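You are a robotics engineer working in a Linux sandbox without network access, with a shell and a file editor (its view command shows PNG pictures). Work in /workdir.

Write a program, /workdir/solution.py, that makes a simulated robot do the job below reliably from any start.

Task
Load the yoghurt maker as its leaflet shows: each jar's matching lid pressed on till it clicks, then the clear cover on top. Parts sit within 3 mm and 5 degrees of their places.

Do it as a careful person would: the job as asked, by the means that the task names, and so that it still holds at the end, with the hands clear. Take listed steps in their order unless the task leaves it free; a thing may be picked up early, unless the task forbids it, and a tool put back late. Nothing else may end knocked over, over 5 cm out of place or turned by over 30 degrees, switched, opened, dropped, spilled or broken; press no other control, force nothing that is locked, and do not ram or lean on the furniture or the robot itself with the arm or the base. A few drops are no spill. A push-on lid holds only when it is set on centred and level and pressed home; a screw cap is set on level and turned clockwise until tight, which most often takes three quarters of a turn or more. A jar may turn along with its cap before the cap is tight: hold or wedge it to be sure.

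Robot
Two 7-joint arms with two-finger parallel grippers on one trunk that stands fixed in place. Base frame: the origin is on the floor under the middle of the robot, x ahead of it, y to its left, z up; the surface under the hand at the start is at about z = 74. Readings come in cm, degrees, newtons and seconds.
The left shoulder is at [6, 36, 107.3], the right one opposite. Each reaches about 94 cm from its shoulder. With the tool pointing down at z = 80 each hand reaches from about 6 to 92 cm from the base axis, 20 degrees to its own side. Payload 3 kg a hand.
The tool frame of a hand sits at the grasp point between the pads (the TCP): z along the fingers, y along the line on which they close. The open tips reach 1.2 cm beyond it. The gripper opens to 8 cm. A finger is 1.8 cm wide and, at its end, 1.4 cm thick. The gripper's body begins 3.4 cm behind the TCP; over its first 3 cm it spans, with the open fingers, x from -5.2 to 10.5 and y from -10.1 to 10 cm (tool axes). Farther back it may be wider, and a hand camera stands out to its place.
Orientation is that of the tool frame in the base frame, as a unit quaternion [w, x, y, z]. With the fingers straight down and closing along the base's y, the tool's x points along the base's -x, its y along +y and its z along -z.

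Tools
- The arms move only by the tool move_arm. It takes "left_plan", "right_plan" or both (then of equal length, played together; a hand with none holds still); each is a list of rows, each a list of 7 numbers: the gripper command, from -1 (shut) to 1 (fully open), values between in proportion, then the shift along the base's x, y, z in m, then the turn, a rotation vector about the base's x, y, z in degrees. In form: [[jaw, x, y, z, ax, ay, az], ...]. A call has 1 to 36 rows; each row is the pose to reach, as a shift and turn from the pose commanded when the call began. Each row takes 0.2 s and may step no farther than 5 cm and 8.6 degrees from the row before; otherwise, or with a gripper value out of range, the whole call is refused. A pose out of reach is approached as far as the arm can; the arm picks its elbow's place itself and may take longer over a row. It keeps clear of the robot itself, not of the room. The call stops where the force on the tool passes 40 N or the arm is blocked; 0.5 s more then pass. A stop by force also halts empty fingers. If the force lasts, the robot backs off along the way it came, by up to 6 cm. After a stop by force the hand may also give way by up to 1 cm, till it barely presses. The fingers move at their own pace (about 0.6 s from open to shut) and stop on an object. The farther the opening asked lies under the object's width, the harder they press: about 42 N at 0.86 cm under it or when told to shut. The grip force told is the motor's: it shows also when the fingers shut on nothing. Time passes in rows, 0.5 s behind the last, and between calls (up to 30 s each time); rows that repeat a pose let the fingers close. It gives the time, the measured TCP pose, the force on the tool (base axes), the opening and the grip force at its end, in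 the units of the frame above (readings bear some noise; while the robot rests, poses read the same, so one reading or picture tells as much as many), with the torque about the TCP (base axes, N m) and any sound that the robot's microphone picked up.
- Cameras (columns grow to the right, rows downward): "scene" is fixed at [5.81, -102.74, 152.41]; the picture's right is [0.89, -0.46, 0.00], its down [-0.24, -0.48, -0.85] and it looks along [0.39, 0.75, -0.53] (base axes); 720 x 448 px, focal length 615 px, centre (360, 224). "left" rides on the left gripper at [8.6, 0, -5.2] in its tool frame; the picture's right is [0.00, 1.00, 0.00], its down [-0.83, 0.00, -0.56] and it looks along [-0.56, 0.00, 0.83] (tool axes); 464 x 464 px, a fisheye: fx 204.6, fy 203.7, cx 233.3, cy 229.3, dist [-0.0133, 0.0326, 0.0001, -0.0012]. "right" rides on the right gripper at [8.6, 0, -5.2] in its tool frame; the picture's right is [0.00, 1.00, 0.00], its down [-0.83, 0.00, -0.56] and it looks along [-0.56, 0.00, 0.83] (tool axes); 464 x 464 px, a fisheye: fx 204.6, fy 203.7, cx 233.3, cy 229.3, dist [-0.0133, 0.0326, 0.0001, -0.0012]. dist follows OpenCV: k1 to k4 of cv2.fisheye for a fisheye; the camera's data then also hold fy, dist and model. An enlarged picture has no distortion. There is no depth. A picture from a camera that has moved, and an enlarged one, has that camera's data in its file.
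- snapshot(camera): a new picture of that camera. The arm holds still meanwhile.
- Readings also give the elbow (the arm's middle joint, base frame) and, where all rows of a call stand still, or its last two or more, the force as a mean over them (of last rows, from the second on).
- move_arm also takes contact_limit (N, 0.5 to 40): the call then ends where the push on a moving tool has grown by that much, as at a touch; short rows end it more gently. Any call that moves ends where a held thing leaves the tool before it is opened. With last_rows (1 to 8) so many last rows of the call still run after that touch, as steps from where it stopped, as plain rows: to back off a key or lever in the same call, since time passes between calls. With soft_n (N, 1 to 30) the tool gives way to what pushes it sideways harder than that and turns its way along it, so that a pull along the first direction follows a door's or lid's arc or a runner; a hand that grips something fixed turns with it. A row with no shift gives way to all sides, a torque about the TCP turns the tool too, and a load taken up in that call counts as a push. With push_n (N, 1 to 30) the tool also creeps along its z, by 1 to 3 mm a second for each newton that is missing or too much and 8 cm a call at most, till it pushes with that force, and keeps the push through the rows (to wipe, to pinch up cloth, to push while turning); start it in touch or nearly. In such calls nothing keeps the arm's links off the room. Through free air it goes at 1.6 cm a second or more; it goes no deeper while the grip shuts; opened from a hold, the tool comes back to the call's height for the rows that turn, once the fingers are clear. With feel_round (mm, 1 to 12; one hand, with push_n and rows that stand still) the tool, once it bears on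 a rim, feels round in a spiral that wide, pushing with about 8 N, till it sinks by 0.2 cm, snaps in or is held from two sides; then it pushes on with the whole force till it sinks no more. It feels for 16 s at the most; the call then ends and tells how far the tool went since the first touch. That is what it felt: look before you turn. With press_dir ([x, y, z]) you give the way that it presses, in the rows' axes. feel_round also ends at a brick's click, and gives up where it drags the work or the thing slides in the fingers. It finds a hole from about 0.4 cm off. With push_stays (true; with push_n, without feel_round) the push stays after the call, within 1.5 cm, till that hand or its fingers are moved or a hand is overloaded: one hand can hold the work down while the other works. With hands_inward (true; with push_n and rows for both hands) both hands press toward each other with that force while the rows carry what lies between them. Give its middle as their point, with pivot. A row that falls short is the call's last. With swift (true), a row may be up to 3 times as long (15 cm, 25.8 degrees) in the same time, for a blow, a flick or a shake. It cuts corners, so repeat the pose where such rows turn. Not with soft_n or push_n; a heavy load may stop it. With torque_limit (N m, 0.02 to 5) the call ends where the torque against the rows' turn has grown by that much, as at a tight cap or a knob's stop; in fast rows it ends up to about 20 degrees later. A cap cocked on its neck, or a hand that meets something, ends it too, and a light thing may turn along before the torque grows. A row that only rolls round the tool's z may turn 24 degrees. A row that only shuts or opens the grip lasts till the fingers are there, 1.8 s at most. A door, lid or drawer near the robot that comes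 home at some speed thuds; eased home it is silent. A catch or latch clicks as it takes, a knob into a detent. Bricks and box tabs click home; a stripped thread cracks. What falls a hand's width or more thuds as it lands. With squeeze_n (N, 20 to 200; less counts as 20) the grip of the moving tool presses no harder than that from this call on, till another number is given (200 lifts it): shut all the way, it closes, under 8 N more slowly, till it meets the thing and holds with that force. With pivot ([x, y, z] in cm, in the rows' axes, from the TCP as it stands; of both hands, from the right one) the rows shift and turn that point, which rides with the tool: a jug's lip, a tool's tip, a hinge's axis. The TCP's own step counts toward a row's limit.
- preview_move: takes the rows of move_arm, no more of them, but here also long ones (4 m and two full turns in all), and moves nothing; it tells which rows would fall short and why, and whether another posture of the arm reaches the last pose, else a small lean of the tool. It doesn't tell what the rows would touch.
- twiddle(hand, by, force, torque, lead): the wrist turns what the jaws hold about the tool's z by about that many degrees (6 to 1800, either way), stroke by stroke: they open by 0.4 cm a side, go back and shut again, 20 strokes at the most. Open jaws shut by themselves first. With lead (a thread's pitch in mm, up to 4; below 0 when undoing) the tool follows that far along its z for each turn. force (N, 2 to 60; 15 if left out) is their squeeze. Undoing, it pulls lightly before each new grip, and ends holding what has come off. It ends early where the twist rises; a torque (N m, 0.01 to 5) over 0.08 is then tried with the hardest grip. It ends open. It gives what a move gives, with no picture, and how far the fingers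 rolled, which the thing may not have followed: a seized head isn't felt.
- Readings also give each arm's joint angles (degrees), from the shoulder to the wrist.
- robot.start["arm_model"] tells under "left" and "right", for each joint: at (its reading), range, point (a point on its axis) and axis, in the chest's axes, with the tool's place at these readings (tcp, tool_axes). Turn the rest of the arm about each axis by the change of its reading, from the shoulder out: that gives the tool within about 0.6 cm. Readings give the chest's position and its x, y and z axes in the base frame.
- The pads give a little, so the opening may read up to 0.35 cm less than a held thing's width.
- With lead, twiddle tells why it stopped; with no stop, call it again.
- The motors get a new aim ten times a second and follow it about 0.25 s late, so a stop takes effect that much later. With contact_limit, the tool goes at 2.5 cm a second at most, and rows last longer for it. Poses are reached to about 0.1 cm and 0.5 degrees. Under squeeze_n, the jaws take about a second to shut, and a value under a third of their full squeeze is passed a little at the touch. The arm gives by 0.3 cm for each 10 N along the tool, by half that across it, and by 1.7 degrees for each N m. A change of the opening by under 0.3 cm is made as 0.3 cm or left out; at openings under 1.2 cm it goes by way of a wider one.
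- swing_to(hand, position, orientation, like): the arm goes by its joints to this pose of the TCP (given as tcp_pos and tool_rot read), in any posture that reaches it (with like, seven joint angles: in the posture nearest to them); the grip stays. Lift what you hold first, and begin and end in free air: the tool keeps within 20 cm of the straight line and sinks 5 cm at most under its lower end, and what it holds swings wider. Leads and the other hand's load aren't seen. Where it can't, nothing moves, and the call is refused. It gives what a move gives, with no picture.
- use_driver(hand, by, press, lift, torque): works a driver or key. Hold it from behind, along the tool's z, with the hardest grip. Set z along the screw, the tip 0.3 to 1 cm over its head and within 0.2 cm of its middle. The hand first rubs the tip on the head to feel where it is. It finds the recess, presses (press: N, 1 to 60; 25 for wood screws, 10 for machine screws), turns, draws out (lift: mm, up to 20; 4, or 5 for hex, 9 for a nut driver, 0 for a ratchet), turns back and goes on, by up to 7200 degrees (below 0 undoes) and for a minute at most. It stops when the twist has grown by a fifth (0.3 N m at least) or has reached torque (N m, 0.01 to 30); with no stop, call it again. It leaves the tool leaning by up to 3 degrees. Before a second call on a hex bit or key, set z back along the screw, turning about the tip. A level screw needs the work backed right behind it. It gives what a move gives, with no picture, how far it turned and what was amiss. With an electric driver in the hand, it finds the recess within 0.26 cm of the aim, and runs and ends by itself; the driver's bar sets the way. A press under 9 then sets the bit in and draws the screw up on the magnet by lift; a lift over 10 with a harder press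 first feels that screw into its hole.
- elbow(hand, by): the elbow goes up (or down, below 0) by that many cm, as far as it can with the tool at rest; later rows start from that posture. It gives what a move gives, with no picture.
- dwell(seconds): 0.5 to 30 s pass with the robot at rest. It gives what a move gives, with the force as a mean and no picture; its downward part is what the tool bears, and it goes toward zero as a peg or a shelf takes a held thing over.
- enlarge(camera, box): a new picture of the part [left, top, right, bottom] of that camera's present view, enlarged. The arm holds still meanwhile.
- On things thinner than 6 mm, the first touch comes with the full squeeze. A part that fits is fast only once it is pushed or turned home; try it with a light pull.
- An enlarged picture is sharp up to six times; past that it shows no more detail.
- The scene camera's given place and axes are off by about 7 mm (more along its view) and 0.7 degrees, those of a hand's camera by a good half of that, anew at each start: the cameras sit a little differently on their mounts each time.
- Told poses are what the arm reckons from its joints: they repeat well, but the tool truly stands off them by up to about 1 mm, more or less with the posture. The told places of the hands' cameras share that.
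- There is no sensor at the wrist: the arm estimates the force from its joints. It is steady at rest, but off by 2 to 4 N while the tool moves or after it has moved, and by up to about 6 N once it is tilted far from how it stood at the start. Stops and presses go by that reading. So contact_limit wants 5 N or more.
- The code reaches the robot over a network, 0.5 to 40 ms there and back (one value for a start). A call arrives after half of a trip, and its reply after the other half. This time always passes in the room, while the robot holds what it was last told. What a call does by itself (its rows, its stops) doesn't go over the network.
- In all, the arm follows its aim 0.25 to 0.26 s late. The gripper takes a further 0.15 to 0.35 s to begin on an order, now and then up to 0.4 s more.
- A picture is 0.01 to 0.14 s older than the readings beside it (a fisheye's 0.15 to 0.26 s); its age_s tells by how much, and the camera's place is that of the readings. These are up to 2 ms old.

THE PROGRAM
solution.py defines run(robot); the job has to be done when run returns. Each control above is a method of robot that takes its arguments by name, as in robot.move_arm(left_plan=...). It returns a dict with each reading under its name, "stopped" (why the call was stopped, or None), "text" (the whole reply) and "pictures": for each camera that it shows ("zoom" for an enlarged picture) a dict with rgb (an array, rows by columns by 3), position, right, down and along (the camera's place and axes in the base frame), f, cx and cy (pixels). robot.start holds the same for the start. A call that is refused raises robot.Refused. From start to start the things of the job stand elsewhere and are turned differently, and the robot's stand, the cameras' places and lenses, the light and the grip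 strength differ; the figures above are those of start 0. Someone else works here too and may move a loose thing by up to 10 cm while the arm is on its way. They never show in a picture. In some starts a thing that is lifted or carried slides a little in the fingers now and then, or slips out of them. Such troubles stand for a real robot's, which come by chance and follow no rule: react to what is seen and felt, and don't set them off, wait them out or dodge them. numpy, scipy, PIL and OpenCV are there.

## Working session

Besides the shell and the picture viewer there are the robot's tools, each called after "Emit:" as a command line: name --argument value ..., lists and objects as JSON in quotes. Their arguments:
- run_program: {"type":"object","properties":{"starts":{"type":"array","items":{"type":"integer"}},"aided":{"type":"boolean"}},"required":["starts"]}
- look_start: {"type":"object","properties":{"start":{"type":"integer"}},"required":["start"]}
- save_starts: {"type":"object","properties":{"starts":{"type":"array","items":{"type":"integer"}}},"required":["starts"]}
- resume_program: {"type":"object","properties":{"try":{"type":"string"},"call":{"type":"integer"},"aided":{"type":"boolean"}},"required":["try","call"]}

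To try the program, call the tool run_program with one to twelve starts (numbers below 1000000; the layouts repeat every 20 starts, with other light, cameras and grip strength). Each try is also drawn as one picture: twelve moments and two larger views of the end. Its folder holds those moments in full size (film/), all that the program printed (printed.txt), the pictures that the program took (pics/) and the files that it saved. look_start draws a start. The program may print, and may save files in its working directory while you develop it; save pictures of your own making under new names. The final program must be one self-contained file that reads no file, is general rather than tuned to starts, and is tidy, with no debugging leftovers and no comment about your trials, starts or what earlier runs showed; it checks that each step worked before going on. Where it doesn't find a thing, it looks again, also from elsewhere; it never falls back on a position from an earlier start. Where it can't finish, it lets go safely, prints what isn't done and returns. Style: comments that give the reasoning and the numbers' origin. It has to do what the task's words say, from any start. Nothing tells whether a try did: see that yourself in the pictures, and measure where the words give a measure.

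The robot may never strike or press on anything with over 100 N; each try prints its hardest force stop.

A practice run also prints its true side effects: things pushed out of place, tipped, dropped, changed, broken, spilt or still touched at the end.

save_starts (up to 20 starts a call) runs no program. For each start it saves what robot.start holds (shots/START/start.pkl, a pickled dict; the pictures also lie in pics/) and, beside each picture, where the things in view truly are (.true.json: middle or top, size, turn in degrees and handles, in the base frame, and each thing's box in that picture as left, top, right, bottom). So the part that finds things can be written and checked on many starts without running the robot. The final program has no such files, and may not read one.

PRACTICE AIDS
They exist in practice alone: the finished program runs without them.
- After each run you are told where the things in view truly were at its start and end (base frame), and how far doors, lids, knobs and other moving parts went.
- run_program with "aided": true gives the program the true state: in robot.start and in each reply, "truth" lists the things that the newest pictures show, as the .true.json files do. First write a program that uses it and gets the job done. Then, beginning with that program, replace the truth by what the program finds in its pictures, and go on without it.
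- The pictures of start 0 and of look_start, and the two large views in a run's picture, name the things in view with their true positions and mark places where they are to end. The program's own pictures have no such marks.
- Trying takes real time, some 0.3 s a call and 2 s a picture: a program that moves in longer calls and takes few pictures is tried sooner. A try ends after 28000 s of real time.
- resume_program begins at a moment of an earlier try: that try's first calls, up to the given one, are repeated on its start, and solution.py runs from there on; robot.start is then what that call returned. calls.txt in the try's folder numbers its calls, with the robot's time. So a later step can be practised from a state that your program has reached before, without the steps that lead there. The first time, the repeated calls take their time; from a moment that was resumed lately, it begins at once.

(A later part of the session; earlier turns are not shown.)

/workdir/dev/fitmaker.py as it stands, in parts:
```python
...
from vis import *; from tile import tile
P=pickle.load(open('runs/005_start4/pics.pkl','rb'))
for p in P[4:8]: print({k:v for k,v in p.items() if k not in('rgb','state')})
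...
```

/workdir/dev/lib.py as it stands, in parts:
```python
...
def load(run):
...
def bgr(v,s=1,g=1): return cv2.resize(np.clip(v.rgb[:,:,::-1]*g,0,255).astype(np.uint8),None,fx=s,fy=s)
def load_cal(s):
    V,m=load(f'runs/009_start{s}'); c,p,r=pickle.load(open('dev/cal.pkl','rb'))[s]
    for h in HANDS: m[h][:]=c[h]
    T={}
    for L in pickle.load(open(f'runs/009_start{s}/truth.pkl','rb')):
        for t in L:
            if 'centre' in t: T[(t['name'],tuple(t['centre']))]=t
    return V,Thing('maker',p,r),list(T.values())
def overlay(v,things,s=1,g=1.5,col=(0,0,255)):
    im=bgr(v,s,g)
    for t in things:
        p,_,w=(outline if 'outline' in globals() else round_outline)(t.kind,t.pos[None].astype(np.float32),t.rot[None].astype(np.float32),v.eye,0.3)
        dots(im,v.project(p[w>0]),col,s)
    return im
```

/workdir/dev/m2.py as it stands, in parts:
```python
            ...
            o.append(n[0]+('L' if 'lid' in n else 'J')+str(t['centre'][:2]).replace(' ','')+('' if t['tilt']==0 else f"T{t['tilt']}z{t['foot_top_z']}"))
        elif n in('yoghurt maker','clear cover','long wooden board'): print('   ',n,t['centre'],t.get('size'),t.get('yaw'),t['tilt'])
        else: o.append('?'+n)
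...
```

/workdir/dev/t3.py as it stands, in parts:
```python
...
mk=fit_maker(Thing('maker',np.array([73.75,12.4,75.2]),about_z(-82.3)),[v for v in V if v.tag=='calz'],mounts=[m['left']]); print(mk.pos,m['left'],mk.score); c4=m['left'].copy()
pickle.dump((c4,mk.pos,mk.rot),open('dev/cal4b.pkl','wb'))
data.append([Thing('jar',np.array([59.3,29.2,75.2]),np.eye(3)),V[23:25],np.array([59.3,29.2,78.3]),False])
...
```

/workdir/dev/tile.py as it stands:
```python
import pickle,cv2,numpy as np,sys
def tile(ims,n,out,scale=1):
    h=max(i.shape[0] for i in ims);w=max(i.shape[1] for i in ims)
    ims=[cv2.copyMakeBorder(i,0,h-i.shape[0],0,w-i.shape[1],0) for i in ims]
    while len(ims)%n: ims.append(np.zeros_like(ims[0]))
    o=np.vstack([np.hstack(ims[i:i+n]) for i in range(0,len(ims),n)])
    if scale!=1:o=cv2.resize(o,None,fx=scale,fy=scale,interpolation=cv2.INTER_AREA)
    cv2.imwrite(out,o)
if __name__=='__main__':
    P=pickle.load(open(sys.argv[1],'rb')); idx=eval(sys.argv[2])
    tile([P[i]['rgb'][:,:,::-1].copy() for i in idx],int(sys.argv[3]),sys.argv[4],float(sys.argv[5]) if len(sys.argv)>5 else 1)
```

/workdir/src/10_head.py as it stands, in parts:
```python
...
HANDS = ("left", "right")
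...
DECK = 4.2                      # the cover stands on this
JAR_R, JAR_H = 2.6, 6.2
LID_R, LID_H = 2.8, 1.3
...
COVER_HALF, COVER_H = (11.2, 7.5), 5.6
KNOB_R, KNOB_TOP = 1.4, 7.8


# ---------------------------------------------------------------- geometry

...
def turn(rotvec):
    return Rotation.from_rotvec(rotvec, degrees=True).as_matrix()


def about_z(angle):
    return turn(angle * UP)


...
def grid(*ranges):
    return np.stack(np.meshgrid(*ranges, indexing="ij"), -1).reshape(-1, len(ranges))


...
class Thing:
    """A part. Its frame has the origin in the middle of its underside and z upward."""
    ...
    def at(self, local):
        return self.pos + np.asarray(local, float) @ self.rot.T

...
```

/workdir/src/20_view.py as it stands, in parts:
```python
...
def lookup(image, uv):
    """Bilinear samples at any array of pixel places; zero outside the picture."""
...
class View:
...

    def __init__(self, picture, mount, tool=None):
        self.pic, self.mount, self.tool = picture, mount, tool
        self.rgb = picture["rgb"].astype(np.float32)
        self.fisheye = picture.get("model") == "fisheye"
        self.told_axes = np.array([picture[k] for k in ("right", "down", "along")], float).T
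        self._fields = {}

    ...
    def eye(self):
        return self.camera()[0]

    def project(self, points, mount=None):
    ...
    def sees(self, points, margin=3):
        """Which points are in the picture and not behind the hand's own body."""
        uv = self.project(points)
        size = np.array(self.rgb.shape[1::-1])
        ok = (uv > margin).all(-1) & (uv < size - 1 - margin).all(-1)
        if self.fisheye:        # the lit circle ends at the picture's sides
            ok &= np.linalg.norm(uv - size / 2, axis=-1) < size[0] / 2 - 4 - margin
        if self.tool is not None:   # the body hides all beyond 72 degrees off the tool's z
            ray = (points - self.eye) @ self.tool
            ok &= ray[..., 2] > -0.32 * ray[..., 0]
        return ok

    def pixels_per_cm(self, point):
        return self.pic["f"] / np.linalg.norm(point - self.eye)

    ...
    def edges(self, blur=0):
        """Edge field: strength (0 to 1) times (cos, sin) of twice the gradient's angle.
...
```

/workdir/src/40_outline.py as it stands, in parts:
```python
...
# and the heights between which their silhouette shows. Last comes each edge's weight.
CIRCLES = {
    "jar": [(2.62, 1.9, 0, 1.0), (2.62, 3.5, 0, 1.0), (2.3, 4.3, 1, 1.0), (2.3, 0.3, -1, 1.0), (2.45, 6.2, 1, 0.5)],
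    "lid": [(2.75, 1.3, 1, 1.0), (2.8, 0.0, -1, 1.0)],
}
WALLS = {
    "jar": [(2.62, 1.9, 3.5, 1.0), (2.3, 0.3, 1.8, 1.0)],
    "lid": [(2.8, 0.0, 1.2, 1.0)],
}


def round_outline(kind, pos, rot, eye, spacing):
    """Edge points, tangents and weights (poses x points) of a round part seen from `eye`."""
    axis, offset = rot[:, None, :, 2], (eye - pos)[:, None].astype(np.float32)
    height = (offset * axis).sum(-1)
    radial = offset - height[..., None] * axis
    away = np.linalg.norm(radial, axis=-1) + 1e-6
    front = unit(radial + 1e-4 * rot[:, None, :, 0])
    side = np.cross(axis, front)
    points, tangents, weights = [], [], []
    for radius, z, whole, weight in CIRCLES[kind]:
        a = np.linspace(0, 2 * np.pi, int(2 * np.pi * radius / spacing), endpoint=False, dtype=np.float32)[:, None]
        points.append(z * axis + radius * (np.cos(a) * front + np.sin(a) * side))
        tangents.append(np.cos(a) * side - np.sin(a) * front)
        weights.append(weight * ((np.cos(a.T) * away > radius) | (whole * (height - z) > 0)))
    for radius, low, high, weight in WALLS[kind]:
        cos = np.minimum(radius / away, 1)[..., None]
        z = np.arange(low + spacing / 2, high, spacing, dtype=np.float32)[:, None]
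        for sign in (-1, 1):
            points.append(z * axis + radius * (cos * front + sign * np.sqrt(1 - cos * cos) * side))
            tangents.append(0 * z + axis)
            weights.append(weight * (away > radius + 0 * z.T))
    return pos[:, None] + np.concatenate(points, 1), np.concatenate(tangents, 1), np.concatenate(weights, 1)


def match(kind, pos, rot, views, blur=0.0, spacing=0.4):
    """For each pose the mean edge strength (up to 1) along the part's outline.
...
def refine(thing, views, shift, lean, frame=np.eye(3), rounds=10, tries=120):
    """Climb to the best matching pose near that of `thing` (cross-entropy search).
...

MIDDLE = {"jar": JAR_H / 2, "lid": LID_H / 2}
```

View /workdir/dev/a.png

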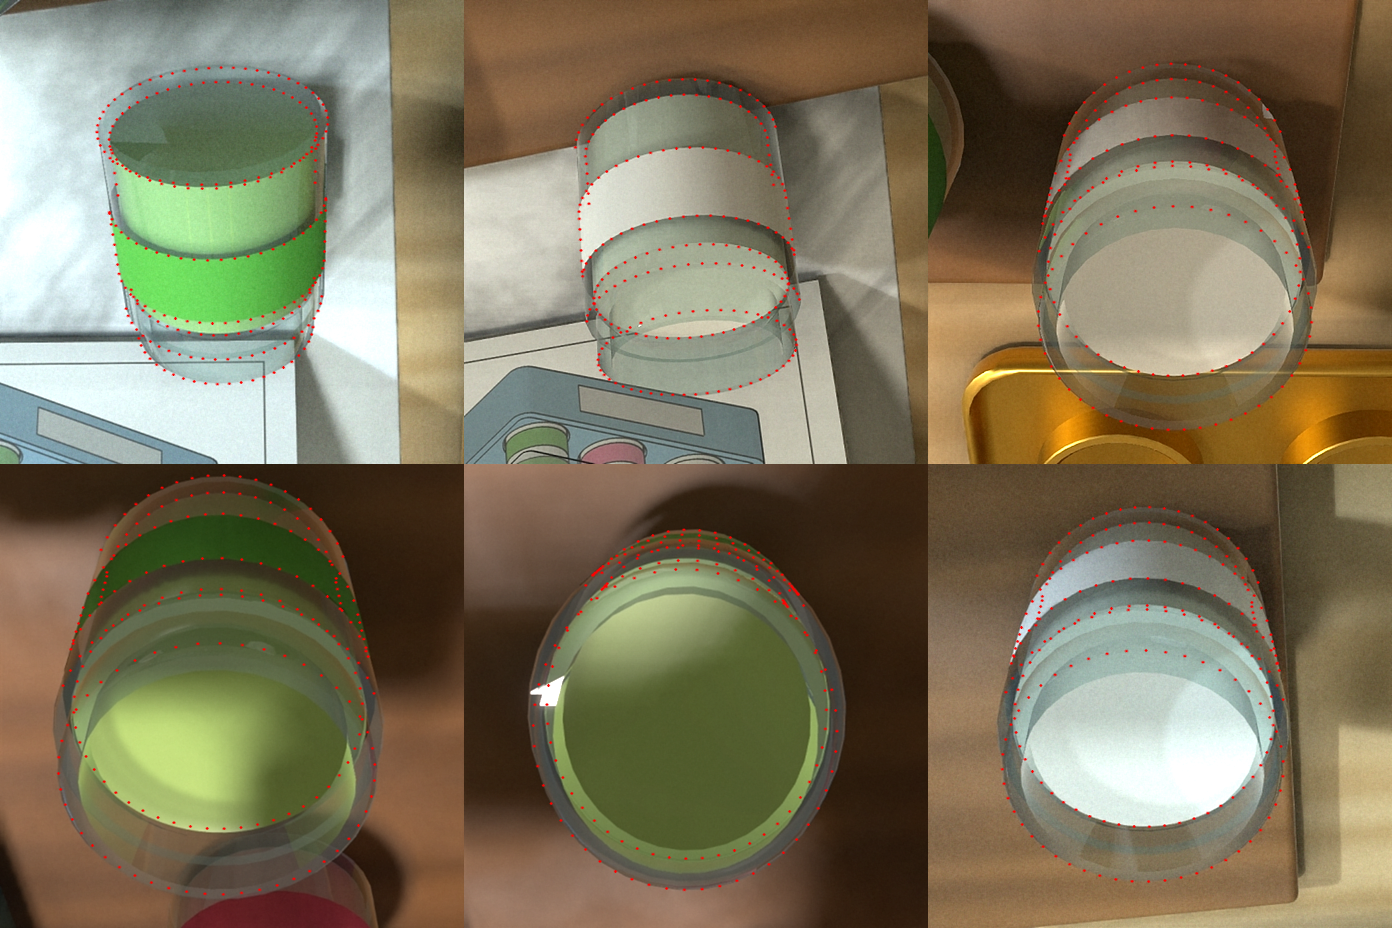

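```bash
cd /workdir; python3 - <<'E'
s=open('src/40_outline.py').read()
a=s.index('CIRCLES = {'); b=s.index('def round_outline')
s=s[:a]+'''CIRCLES = {
    "jar": [(2.6, 1.98, 0, 1.0), (2.6, 3.8, 0, 1.0),            # the coloured band
            (2.36, 4.38, 1, 1.0), (2.36, 0.3, -1, 0.7),         # the yoghurt
            (2.6, 0.05, -1, 0.5), (2.35, 6.03, 1, 0.5)],        # the glass
    "lid": [(2.75, 1.27, 1, 1.0), (2.8, 0.0, -1, 1.0)],
    "cover": [(1.33, 7.75, 1, 1.0), (1.3, 5.6, 0, 1.0)],        # the knob
}
WALLS = {
    "jar": [(2.6, 1.98, 3.8, 1.5), (2.36, 0.3, 1.2, 1.0)],
    "lid": [(2.8, 0.0, 1.2, 1.0)],
    "cover": [(1.4, 6.8, 7.6, 1.0)],
}


'''+s[b:]
open('src/40_outline.py','w').write(s.replace('"lid": LID_H / 2}','"lid": LID_H / 2, "cover": 7.1}'))
E
cat > dev/t4.py <<'E'
from lib import *
from scipy.ndimage import maximum_filter
c4,p4,r4=pickle.load(open('dev/cal4b.pkl','rb'))
V5,m=load('runs/005_start4'); m['left'][:]=c4
V6,m=load('runs/006_start4'); m['left'][:]=c4
def scan(kind,data,rs,zs,whole):
    C,W=CIRCLES[kind],WALLS[kind]; M=np.zeros((len(zs),len(rs)))
    for k,r in enumerate(rs):
        CIRCLES[kind]=[(r,0,whole,1.)]; WALLS[kind]=[]
        for j,Z in data: M[:,k]+=match(kind,j.pos+zs[:,None]*j.axis,np.tile(j.rot,(len(zs),1,1)),Z,spacing=.1)/len(data)
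    CIRCLES[kind],WALLS[kind]=C,W
    pk=np.argwhere((M==maximum_filter(M,7))&(M>.25)); print(kind,whole,[(round(rs[b],2).item(),round(zs[a],2).item(),round(M[a,b],2).item()) for a,b in pk])
data=[(refine(Thing('lid',np.array([54.4,12.5,75.2]),np.eye(3)),V5[26:28],[.1,.1,0.1],0),V5[26:28])]
for i,p in((14,[71.05,4.4,82.6]),(19,[70.1,11.8,82.6])): data.append((refine(Thing('lid',np.array(p),np.eye(3)),[V6[i]],[.1,.1,.1],0),[V6[i]]))
for s in (3,10,12):
    V,mk,T=load_cal(s); t=[t for t in T if 'lid' in t['name'] and t['tilt']>5][0]; Z=[v for v in V if v.tag=='oddz' and v.hand=='right']
    j=refine(Thing('lid',np.array(t['centre'])-[0,0,.65],np.eye(3)),Z,.2,[12,12,0],rounds=14); data.append((j,Z)); print(t['tilt'],j.at([0,0,.65])-t['centre'])
for j,Z in data: print(j.pos,round(j.lean,1),round(j.score,2))
scan('lid',data,np.arange(2.5,3,.02),np.arange(-.3,1.6,.03),1);scan('lid',data,np.arange(2.5,3,.02),np.arange(-.3,.5,.03),0)
ims=[overlay(data[i][1][0],[data[i][0]]) for i in (0,4)]
data=[]
for s in (2,7,10,12):
    V,mk,T=load_cal(s); t=[t for t in T if t['name']=='clear cover'][0]; Z=[v for v in V if v.tag=='covz']
    j=refine(Thing('cover',np.array([*t['centre'][:2],75.2]),mk.rot),Z,[.2,.2,0],0); print(j.pos-t['centre'],j.score); data.append((j,Z))
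    v=Z[0]
    for k,sg in grid([0,1],[-1,1]):
        o=[]
        for z in(0,5.6):
            ds=np.arange(-.8,.5,.02); al=np.linspace(-1,1,40)*(COVER_HALF[1-k]-2)
            P=np.zeros((len(ds),40,3)); P[...,k]=sg*(COVER_HALF[k]+ds[:,None]); P[...,1-k]=al; P[...,2]=z; P=j.at(P)
            uv=v.project(P); du,dv=np.moveaxis(v.project(P+.05*j.rot[:,1-k])-uv,-1,0); f=lookup(v.edges(),uv)
            a=((f[...,0]*(dv*dv-du*du)-f[...,1]*2*du*dv)/(du*du+dv*dv)).mean(1)
            o.append([(round(ds[i],2).item(),round(a[i],2).item()) for i in np.where((a==maximum_filter(a,7))&(a>.15))[0]])
        print('   ',k,sg,o)
scan('cover',data,np.arange(1,1.6,.02),np.arange(5,8.3,.04),1);scan('cover',data,np.arange(1,1.6,.02),np.arange(5,8.3,.04),0)
im=overlay(data[1][1][0],[data[1][0]],3)[650:1114,470:934]; ims.append(im)
ims+=[bgr(V6[21],1,1.5),bgr(V6[22],1,1.5),bgr(data[2][1][0],1,1.5)]
tile(ims,3,'dev/a.png')
E
time python3 dev/t4.py
```

```text
19 [ 0.09  0.11 -0.1 ]
22 [ 0.01  0.11 -0.09]
21 [-0.07  0.   -0.05]
[54.37 12.53 75.24] 0.0 0.77
[71.04  4.43 82.69] 0.0 0.82
[70.17 11.85 82.7 ] 0.0 0.82
[ 49.51 -36.73  74.78] 17.9 0.85
[ 53.52 -38.76  75.  ] 20.6 0.82
[ 38.36 -35.31  74.94] 20.6 0.85
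lid 1 [(2.82, 0.15, 0.41), (2.76, 1.26, 0.82)]
lid 0 [(2.8, 0.06, 0.82), (2.54, 0.48, 0.47)]
[ 0.    0.06 -3.9 ] 0.866573792515379
    0 -1 [[(-0.3, 0.76)], [(-0.8, 0.66), (-0.28, 0.73), (0.12, 0.64)]]
    0 1 [[(-0.26, 0.68)], [(-0.8, 0.45), (-0.36, 0.73)]]
    1 -1 [[(-0.76, 0.71), (-0.46, 0.74), (-0.12, 0.79)], [(-0.26, 0.53), (-0.04, 0.72), (0.22, 0.67), (0.46, 0.69)]]
    1 1 [[(-0.2, 0.67), (0.44, 0.39)], [(-0.8, 0.44), (-0.34, 0.67)]]
[ 0.08  0.05 -3.9 ] 0.86500397234252
    0 -1 [[(-0.22, 0.75), (0.22, 0.22), (0.48, 0.24)], [(-0.4, 0.68), (0.34, 0.33)]]
    0 1 [[(-0.2, 0.69)], [(-0.76, 0.76), (-0.24, 0.76)]]
    1 -1 [[(-0.68, 0.7), (-0.34, 0.75), (0.0, 0.79)], [(0.02, 0.71), (0.28, 0.73), (0.48, 0.65)]]
    1 1 [[(-0.28, 0.66), (0.32, 0.4)], [(-0.8, 0.41), (-0.36, 0.65), (0.48, 0.31)]]
[-0.06  0.04 -3.9 ] 0.8692794098998561
    0 -1 [[(-0.26, 0.76), (0.3, 0.39)], [(-0.34, 0.78), (0.42, 0.35)]]
    0 1 [[(-0.22, 0.66)], [(-0.8, 0.73), (-0.28, 0.76)]]
    1 -1 [[(-0.64, 0.72), (-0.36, 0.71), (-0.08, 0.79)], [(-0.26, 0.54), (-0.04, 0.73), (0.16, 0.68), (0.38, 0.72)]]
    1 1 [[(-0.2, 0.69), (0.48, 0.44)], [(-0.8, 0.61), (-0.28, 0.71)]]
[-0.07 -0.04 -3.9 ] 0.8897610993096323
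    0 -1 [[(-0.26, 0.73)], [(-0.8, 0.65), (-0.42, 0.54), (0.12, 0.39), (0.2, 0.39)]]
    0 1 [[(-0.38, 0.6)], [(-0.8, 0.68), (-0.38, 0.81)]]
    1 -1 [[(-0.8, 0.72), (-0.52, 0.78), (-0.16, 0.76)], [(-0.08, 0.75), (0.18, 0.76), (0.46, 0.71)]]
    1 1 [[(-0.18, 0.68), (0.44, 0.44)], [(-0.8, 0.44), (-0.58, 0.53), (-0.34, 0.73)]]
cover 1 [(1.4, 5.48, 0.47), (1.5, 5.92, 0.47), (1.56, 7.32, 0.54), (1.36, 7.84, 0.87)]
cover 0 [(1.36, 5.52, 0.91), (1.2, 6.2, 0.38), (1.26, 6.36, 0.38), (1.34, 7.8, 0.82)]
real	0m1.741s
user	0m1.563s
sys	0m0.335s
```

View /workdir/dev/a.png

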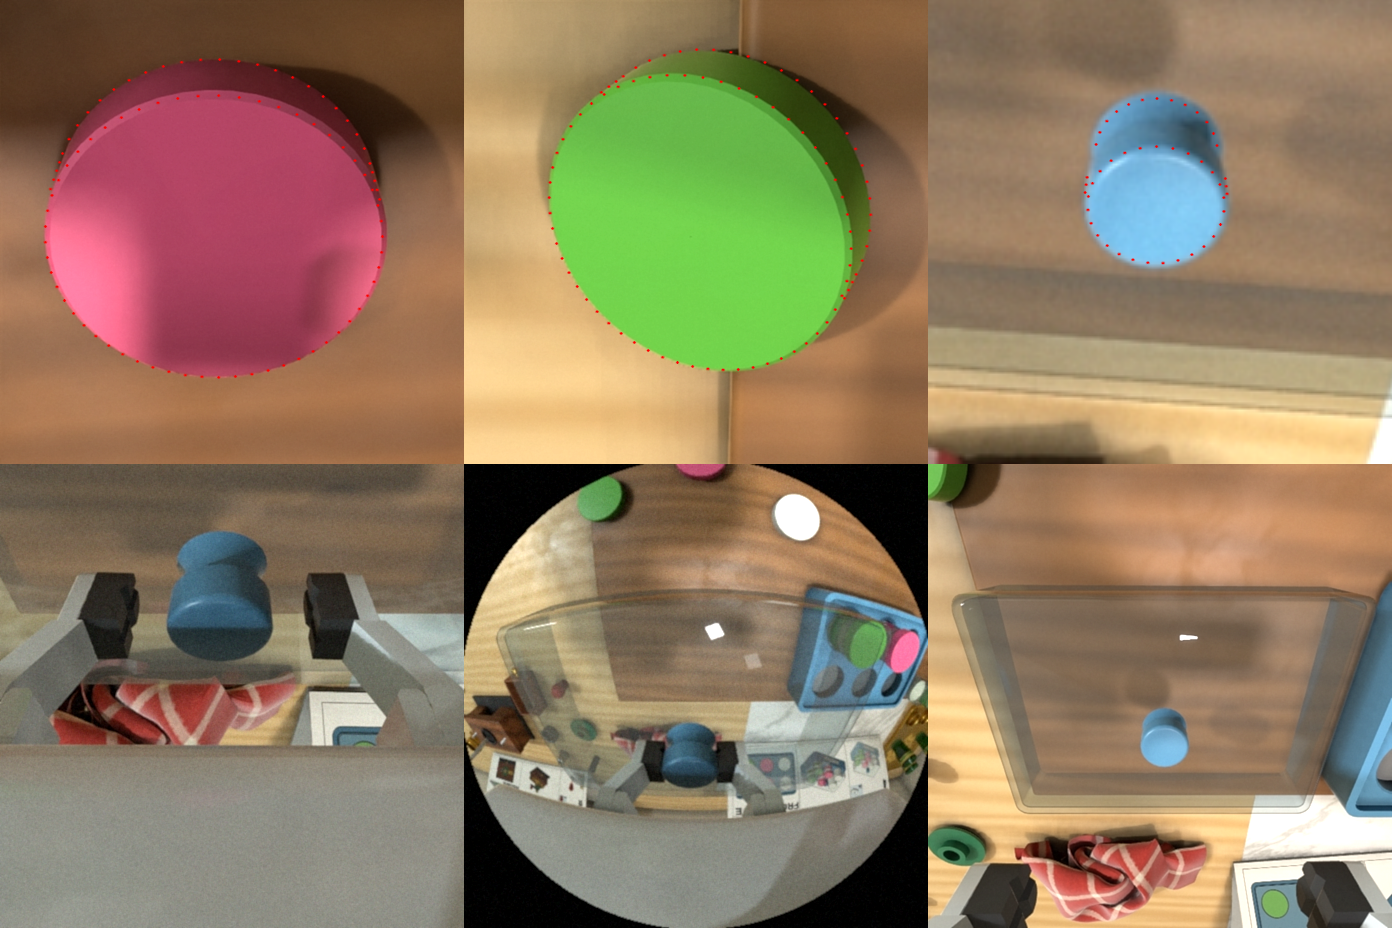

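```bash
cd /workdir; python3 - <<'E'
s=open('src/40_outline.py').read()
s=s.replace('"lid": [(2.75, 1.27, 1, 1.0), (2.8, 0.0, -1, 1.0)]','"lid": [(2.76, 1.27, 1, 1.0), (2.8, 0.05, -1, 1.0)]')
s=s.replace('[(1.33, 7.75, 1, 1.0), (1.3, 5.6, 0, 1.0)],  ','[(1.35, 7.8, 1, 1.0), (1.36, 5.55, 0, 1.0)], ')
s=s.replace('round_outline','outline').replace('of a round part seen','of a part seen')
s=s.replace('''    return pos[:, None] + np.concatenate''','''    if kind == "cover":
        # A wall seen from within shows its inner foot and its rounded top; from without, its outer foot.
        for k, sign in grid([0, 1], [-1, 1]).tolist():
            out, along = sign * rot[:, None, :, k], rot[:, None, :, 1 - k]
            within = (offset * out).sum(-1) < COVER_HALF[k]
            s = np.arange(1.5 - COVER_HALF[1 - k], COVER_HALF[1 - k] - 1.4, 2 * spacing, dtype=np.float32)[:, None]
            for inset, z, shows in ((0.23, 0.0, within), (0.28, 5.55, within), (0.0, 0.0, ~within)):
                points.append((COVER_HALF[k] - inset) * out + s * along + z * axis)
                tangents.append(0 * s + along)
                weights.append(0.4 * shows + 0 * s.T)
    return pos[:, None] + np.concatenate''')
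s=s.replace('''

MIDDLE = {"jar": JAR_H / 2, "lid": LID_H / 2, "cover": 7.1}
''','')
s=s.replace('''

def outline(''','''MIDDLE = {"jar": JAR_H / 2, "lid": LID_H / 2, "cover": 7.1}     # the cover's is in its knob


def outline(''')
open('src/40_outline.py','w').write(s)
s=open('src/20_view.py').read()
s=s.replace('''def __init__(self, picture, mount, tool=None):
        self.pic, self.mount, self.tool = picture, mount, tool''','''def __init__(self, picture, mount, tool=None, gap=8.0):
        self.pic, self.mount, self.tool, self.gap = picture, mount, tool, gap''')
a=s.index('        if self.tool is not None:'); b=s.index('        return ok')
s=s[:a]+'''        if self.tool is not None:
            # Where the ray crosses the fingers' plane: are the body or a finger there?
            ray = (points - self.eye.astype(points.dtype)) @ self.tool.astype(points.dtype)
            scale = CAMERA[0] / np.maximum(-ray[..., 0], 1e-3)
            y, z = np.abs(ray[..., 1]) * scale - self.gap / 2, ray[..., 2] * scale + CAMERA[2]
            ok &= ~((scale < 1) & ((z < -2.4) | ((z < 1.8) & (y > -0.15) & (y < 2.6))))
'''+s[b:]
s=s.replace("behind the hand's own body","behind the hand itself")
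open('src/20_view.py','w').write(s)
s=open('src/10_head.py').read()
s=s.replace('''KNOB_R, KNOB_TOP = 1.4, 7.8
''','''KNOB_R, KNOB_TOP = 1.4, 7.8

CAMERA = (8.6, 0.0, -5.2)       # a hand camera's place in the tool's frame, as given
''')
open('src/10_head.py','w').write(s)
E
cat > dev/t5.py <<'E'
from lib import *
from scipy.ndimage import maximum_filter
INSIDE={'jar':grid([-1,0,1.],[-1,0,1.],[2.5,4.]),'lid':grid([-1.2,0,1.2],[-1.2,0,1.2],[1.]),'cover':grid([-.5,.5],[-.5,.5],[7.3])}
def logcol(v,P):
    P=P[v.sees(P)]
    return np.median(np.log(lookup(v.rgb,v.project(P))+3),0) if len(P)>2 else None
for s in (2,3,7,10,12,18):
    V,mk,T=load_cal(s); F=[v for v in V if v.tag=='sv']; S=[F[i] for i in(0,1,5,6)]
    deck=mk.at(grid([-3.75,3.75],np.arange(-6,6.1),[DECK]))
    ref={h:np.median([c for c in [logcol(v,deck) for v in F if v.hand==h] if c is not None],0) for h in HANDS}
    print(s,{h:(ref[h]-ref[h][1]).round(2).tolist() for h in HANDS})
    xs=mk.pos[0]+np.arange(-35,30,.5); ys=mk.pos[1]+np.arange(-50,50,.5)
    for kind in('lid','jar'):
        t0=time.time(); P=grid(xs,ys,[75.2])
        sc=np.concatenate([match(kind,p,np.tile(np.eye(3),(len(p),1,1)),S,blur=.2,spacing=.9) for p in np.array_split(P,20)]).reshape(len(xs),-1)
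        pk=np.argwhere(sc==maximum_filter(sc,9)); pk=pk[np.argsort(-sc[pk[:,0],pk[:,1]])[:11]]; dt=time.time()-t0
        o=[]
        for a,b in pk:
            j=refine(Thing(kind,np.array([xs[a],ys[b],75.2]),np.eye(3)),S,[.25,.25,0],0,rounds=5,tries=48)
            d,t=min(((np.linalg.norm(np.array(t['centre'][:2])-j.pos[:2]),t['name']) for t in T))
            c=np.median([c-ref[v.hand] for v in S for c in [logcol(v,j.at(INSIDE[kind]))] if c is not None],0)
            n=(t[0]+('L' if 'lid' in t else 'J')+f'{d:.1f}') if d<3 and 'jar' in t else '--'
            o.append(f"{n} {sc[a,b]:.2f} {j.score:.2f} ({c[0]-c[1]:.2f} {c[2]-c[1]:.2f} {c.mean():.1f})")
        print('  ',kind,round(dt,1),' | '.join(o))
E
time python3 dev/t5.py
```

```text
2 {'left': [-0.4300000071525574, 0.0, 0.17000000178813934], 'right': [-0.4000000059604645, 0.0, 0.12999999523162842]}
   lid 0.7 pL0.1 0.74 0.82 (1.26 0.09 0.1) | wL0.1 0.73 0.83 (0.41 -0.23 0.6) | gL0.1 0.72 0.82 (-0.09 -0.96 -0.2) | wL0.0 0.70 0.78 (0.42 -0.23 0.7) | pL0.0 0.68 0.79 (1.03 0.02 0.3) | pJ1.0 0.67 0.71 (0.92 -0.17 -0.3) | gL0.1 0.67 0.78 (0.06 -0.69 0.2) | gJ0.8 0.46 0.50 (0.25 -0.73 -0.3) | -- 0.45 0.50 (-0.12 -0.60 -0.7) | gJ0.7 0.43 0.46 (0.25 -0.67 -0.2) | pJ0.8 0.40 0.44 (0.88 -0.12 -0.1)
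   jar 1.6 gJ0.0 0.64 0.70 (0.28 -0.78 -0.2) | gJ0.1 0.63 0.71 (0.25 -0.68 0.0) | pJ0.1 0.62 0.71 (0.91 -0.15 -0.2) | pJ0.1 0.57 0.64 (0.80 -0.17 0.0) | wJ0.1 0.48 0.61 (0.41 -0.34 0.1) | gL0.9 0.45 0.49 (0.06 -0.69 0.2) | -- 0.37 0.42 (0.42 -0.21 -0.3) | -- 0.35 0.38 (0.39 -0.20 -0.0) | wL0.7 0.34 0.38 (0.42 -0.23 0.6) | -- 0.33 0.37 (0.41 -0.22 -0.1) | -- 0.33 0.36 (0.41 -0.21 -0.2)
3 {'left': [-0.4000000059604645, 0.0, 0.11999999731779099], 'right': [-0.38999998569488525, 0.0, 0.12999999523162842]}
   lid 0.7 pL0.1 0.76 0.82 (1.29 0.08 -0.5) | pL0.0 0.76 0.81 (1.15 0.10 0.0) | gL0.1 0.75 0.81 (-0.15 -1.13 -0.5) | wL0.1 0.74 0.83 (0.43 -0.23 0.3) | wL0.1 0.72 0.82 (0.40 -0.19 0.5) | gL0.3 0.63 0.71 (-0.10 -0.95 -0.2) | pJ0.7 0.58 0.64 (0.82 -0.13 -0.2) | wJ0.5 0.45 0.51 (0.44 -0.23 0.0) | -- 0.44 0.46 (-0.09 -0.53 -0.8) | pJ0.8 0.42 0.46 (0.87 -0.10 -0.2) | gJ0.6 0.42 0.44 (0.28 -0.80 -0.8)
   jar 1.6 pJ0.2 0.63 0.70 (0.85 -0.13 -0.2) | gJ0.1 0.60 0.68 (0.23 -0.67 -0.1) | gJ0.1 0.58 0.67 (0.21 -0.73 -0.3) | pJ0.0 0.56 0.67 (0.79 -0.14 0.0) | wJ0.1 0.55 0.63 (0.39 -0.28 0.1) | pL0.8 0.53 0.60 (1.28 0.07 -0.5) | gL0.9 0.44 0.50 (-0.08 -0.94 -0.2) | pL0.6 0.40 0.42 (1.14 0.09 0.0) | -- 0.39 0.42 (0.41 -0.19 0.1) | -- 0.36 0.39 (0.42 -0.20 -0.0) | -- 0.36 0.40 (0.41 -0.18 0.1)
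7 {'left': [-0.4000000059604645, 0.0, 0.15000000596046448], 'right': [-0.4399999976158142, 0.0, 0.1899999976158142]}
numpy/_core/fromnumeric.py:3860: RuntimeWarning: Mean of empty slice.
  return _methods._mean(a, axis=axis, dtype=dtype,
numpy/_core/_methods.py:144: RuntimeWarning: invalid value encountered in scalar divide
  ret = ret.dtype.type(ret / rcount)
Traceback (most recent call last):
  File "/workdir/dev/t5.py", line 23, in <module>
    o.append(f"{n} {sc[a,b]:.2f} {j.score:.2f} ({c[0]-c[1]:.2f} {c[2]-c[1]:.2f} {c.mean():.1f})")
                                                 ~^^^
IndexError: invalid index to scalar variable.

real	0m7.335s
user	0m7.408s
sys	0m0.183s
```

```bash
cd /workdir; grep -oh '{"name": "yoghurt maker leaflet[^}]*}\|{"name": "green tea glass[^}]*}' shots/{16,19,9,18}/pics/*.json | cut -c1-170 | sort -u | head -8; cat > dev/t6.py <<'E'
from lib import *
from scipy.optimize import minimize
ims=[]
for s in (7,10,18):
    V,mk,T=load_cal(s); F=[v for v in V if v.tag=='sv']; Z=[v for v in V if v.tag=='svz'][1]
    b=[t for t in T if t['name']=='long wooden board'][0]; Rb=about_z(b['yaw'])
    def frame(x): 
        R=about_z(b['yaw']+x[1])@turn([x[2],0,0]); return np.array([*b['centre'][:2],74])+Rb@[0,x[0],0],R
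    def rect(v,x,us,vs):
        o,R=frame(x); P=o+grid(us,vs,[0.])@R.T; P=P.reshape(len(us),-1,3); return lookup(v.rgb,v.project(P)),v.sees(P)
    def cost(x,sig):
        us,vs=np.arange(-15,15,.2),np.arange(3,22,.2); a,ma=rect(Z,x,us,vs); c=0
        hp=lambda a:(lambda g:cv2.GaussianBlur(g,(0,0),sig)-cv2.GaussianBlur(g,(0,0),4*sig))(np.log(a.mean(-1)+5))
        for v in (F[0],F[5],F[6],F[1]):
            bb,mb=rect(v,x,us,vs); m=ma&mb; c-=np.corrcoef(hp(a)[m],hp(bb)[m])[0,1]
        return c
    x=min(grid(np.arange(22,30,1.5),np.arange(-12,13,4.),[50.,58]),key=lambda x:cost(x,4))
    for sig in(3,1): r=minimize(cost,x,args=(sig,),method='Nelder-Mead',options=dict(initial_simplex=x+np.vstack([[0,0,0],np.diag([.5,2,2])]),xatol=.02,fatol=1e-3)); x=r.x
    print(s,x,r.fun,frame(x)[0])
    a,_=rect(Z,x,np.arange(-25,25,.075),np.arange(36,-2,-.075)); im=np.ascontiguousarray(np.clip(a.transpose(1,0,2)[...,::-1]*1.2,0,255).astype(np.uint8))
    for u in range(-25,25,5): cv2.line(im,(int((u+25)/.075),0),(int((u+25)/.075),12),(0,0,255),1); cv2.putText(im,str(u),(int((u+25)/.075),24),0,.4,(0,0,255))
    for u in range(0,36,5): cv2.line(im,(0,int((36-u)/.075)),(12,int((36-u)/.075)),(0,0,255),1); cv2.putText(im,str(u),(14,int((36-u)/.075)),0,.4,(0,0,255))
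    ims.append(im)
    g=a.transpose(1,0,2); L=np.log(g+3)
    for nm,m in(('pink',L[...,0]-L[...,1]>np.median(L[...,0]-L[...,1])+.25),('green',(L[...,1]-L[...,2]>.3)&(L[...,1]>L[...,0]+.05))):
        n,lab,st,c=cv2.connectedComponentsWithStats(m.astype(np.uint8))
        print(nm,[(round(c[i,0]*.075-25,2).item(),round(36-c[i,1]*.075,2).item(),round(np.sqrt(st[i,4]/np.pi)*.075,2).item()) for i in range(1,n) if 600<st[i,4]<1500 and c[i,1]>300 and c[i,0]>350])
tile(ims[:2],2,'dev/a.png')
E
time python3 dev/t6.py
```

```text
{"name": "green tea glass", "centre": [78.1, 48.0, 78.3], "size": [5.4, 5.4, 7.8], "yaw": -83.0, "tilt": 0, "foot_top_z": [74.4, 82.2], "box": [221, 39, 247, 60]}
{"name": "green tea glass", "centre": [78.1, 48.0, 78.3], "size": [5.4, 5.4, 7.8], "yaw": -83.0, "tilt": 0, "foot_top_z": [74.4, 82.2], "box": [263, 271, 289, 308]}
{"name": "green tea glass", "centre": [78.1, 48.0, 78.3], "size": [5.4, 5.4, 7.8], "yaw": -83.0, "tilt": 0, "foot_top_z": [74.4, 82.2], "box": [379, 275, 406, 307]}
{"name": "green tea glass", "centre": [93.0, 22.2, 78.3], "size": [5.4, 5.4, 7.8], "yaw": -94.0, "tilt": 0, "foot_top_z": [74.4, 82.2], "box": [217, 257, 241, 292]}
{"name": "green tea glass", "centre": [93.0, 22.2, 78.3], "size": [5.4, 5.4, 7.8], "yaw": -94.0, "tilt": 0, "foot_top_z": [74.4, 82.2], "box": [373, 293, 395, 323]}
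{"name": "green tea glass", "centre": [93.0, 22.2, 78.3], "size": [5.4, 5.4, 7.8], "yaw": -94.0, "tilt": 0, "foot_top_z": [74.4, 82.2], "box": [423, 152, 437, 172]}
{"name": "yoghurt maker leaflet", "centre": [79.4, 7.2, 87.3], "size": [42.0, 19.3, 26.5], "yaw": -100.0, "tilt": 0, "foot_top_z": [74.0, 100.5], "box": [175, 242, 375, 3
{"name": "yoghurt maker leaflet", "centre": [79.4, 7.2, 87.3], "size": [42.0, 19.3, 26.5], "yaw": -100.0, "tilt": 0, "foot_top_z": [74.0, 100.5], "box": [211, 28, 408, 15
7 [ 24.91 -12.95  55.97] -3.032225742468806 [89.82 -5.67 74.  ]
pink [(8.14, 9.31, 1.35), (8.2, 5.56, 1.34)]
green [(11.89, 9.4, 1.34), (11.92, 5.65, 1.33)]
10 [24.49  4.05 57.54] -3.1069110141876983 [85.69 -0.1  74.  ]
pink [(10.51, 9.33, 1.35), (10.49, 5.58, 1.35)]
green [(14.23, 9.38, 1.37), (14.2, 5.64, 1.36)]
18 [24.64 -6.29 59.9 ] -3.390264435000394 [73.05 13.   74.  ]
pink [(10.18, 8.82, 1.35), (10.18, 5.02, 1.35)]
green [(13.97, 8.83, 1.25), (13.99, 5.04, 1.26)]
real	0m8.470s
user	0m8.519s
sys	0m0.413s
```

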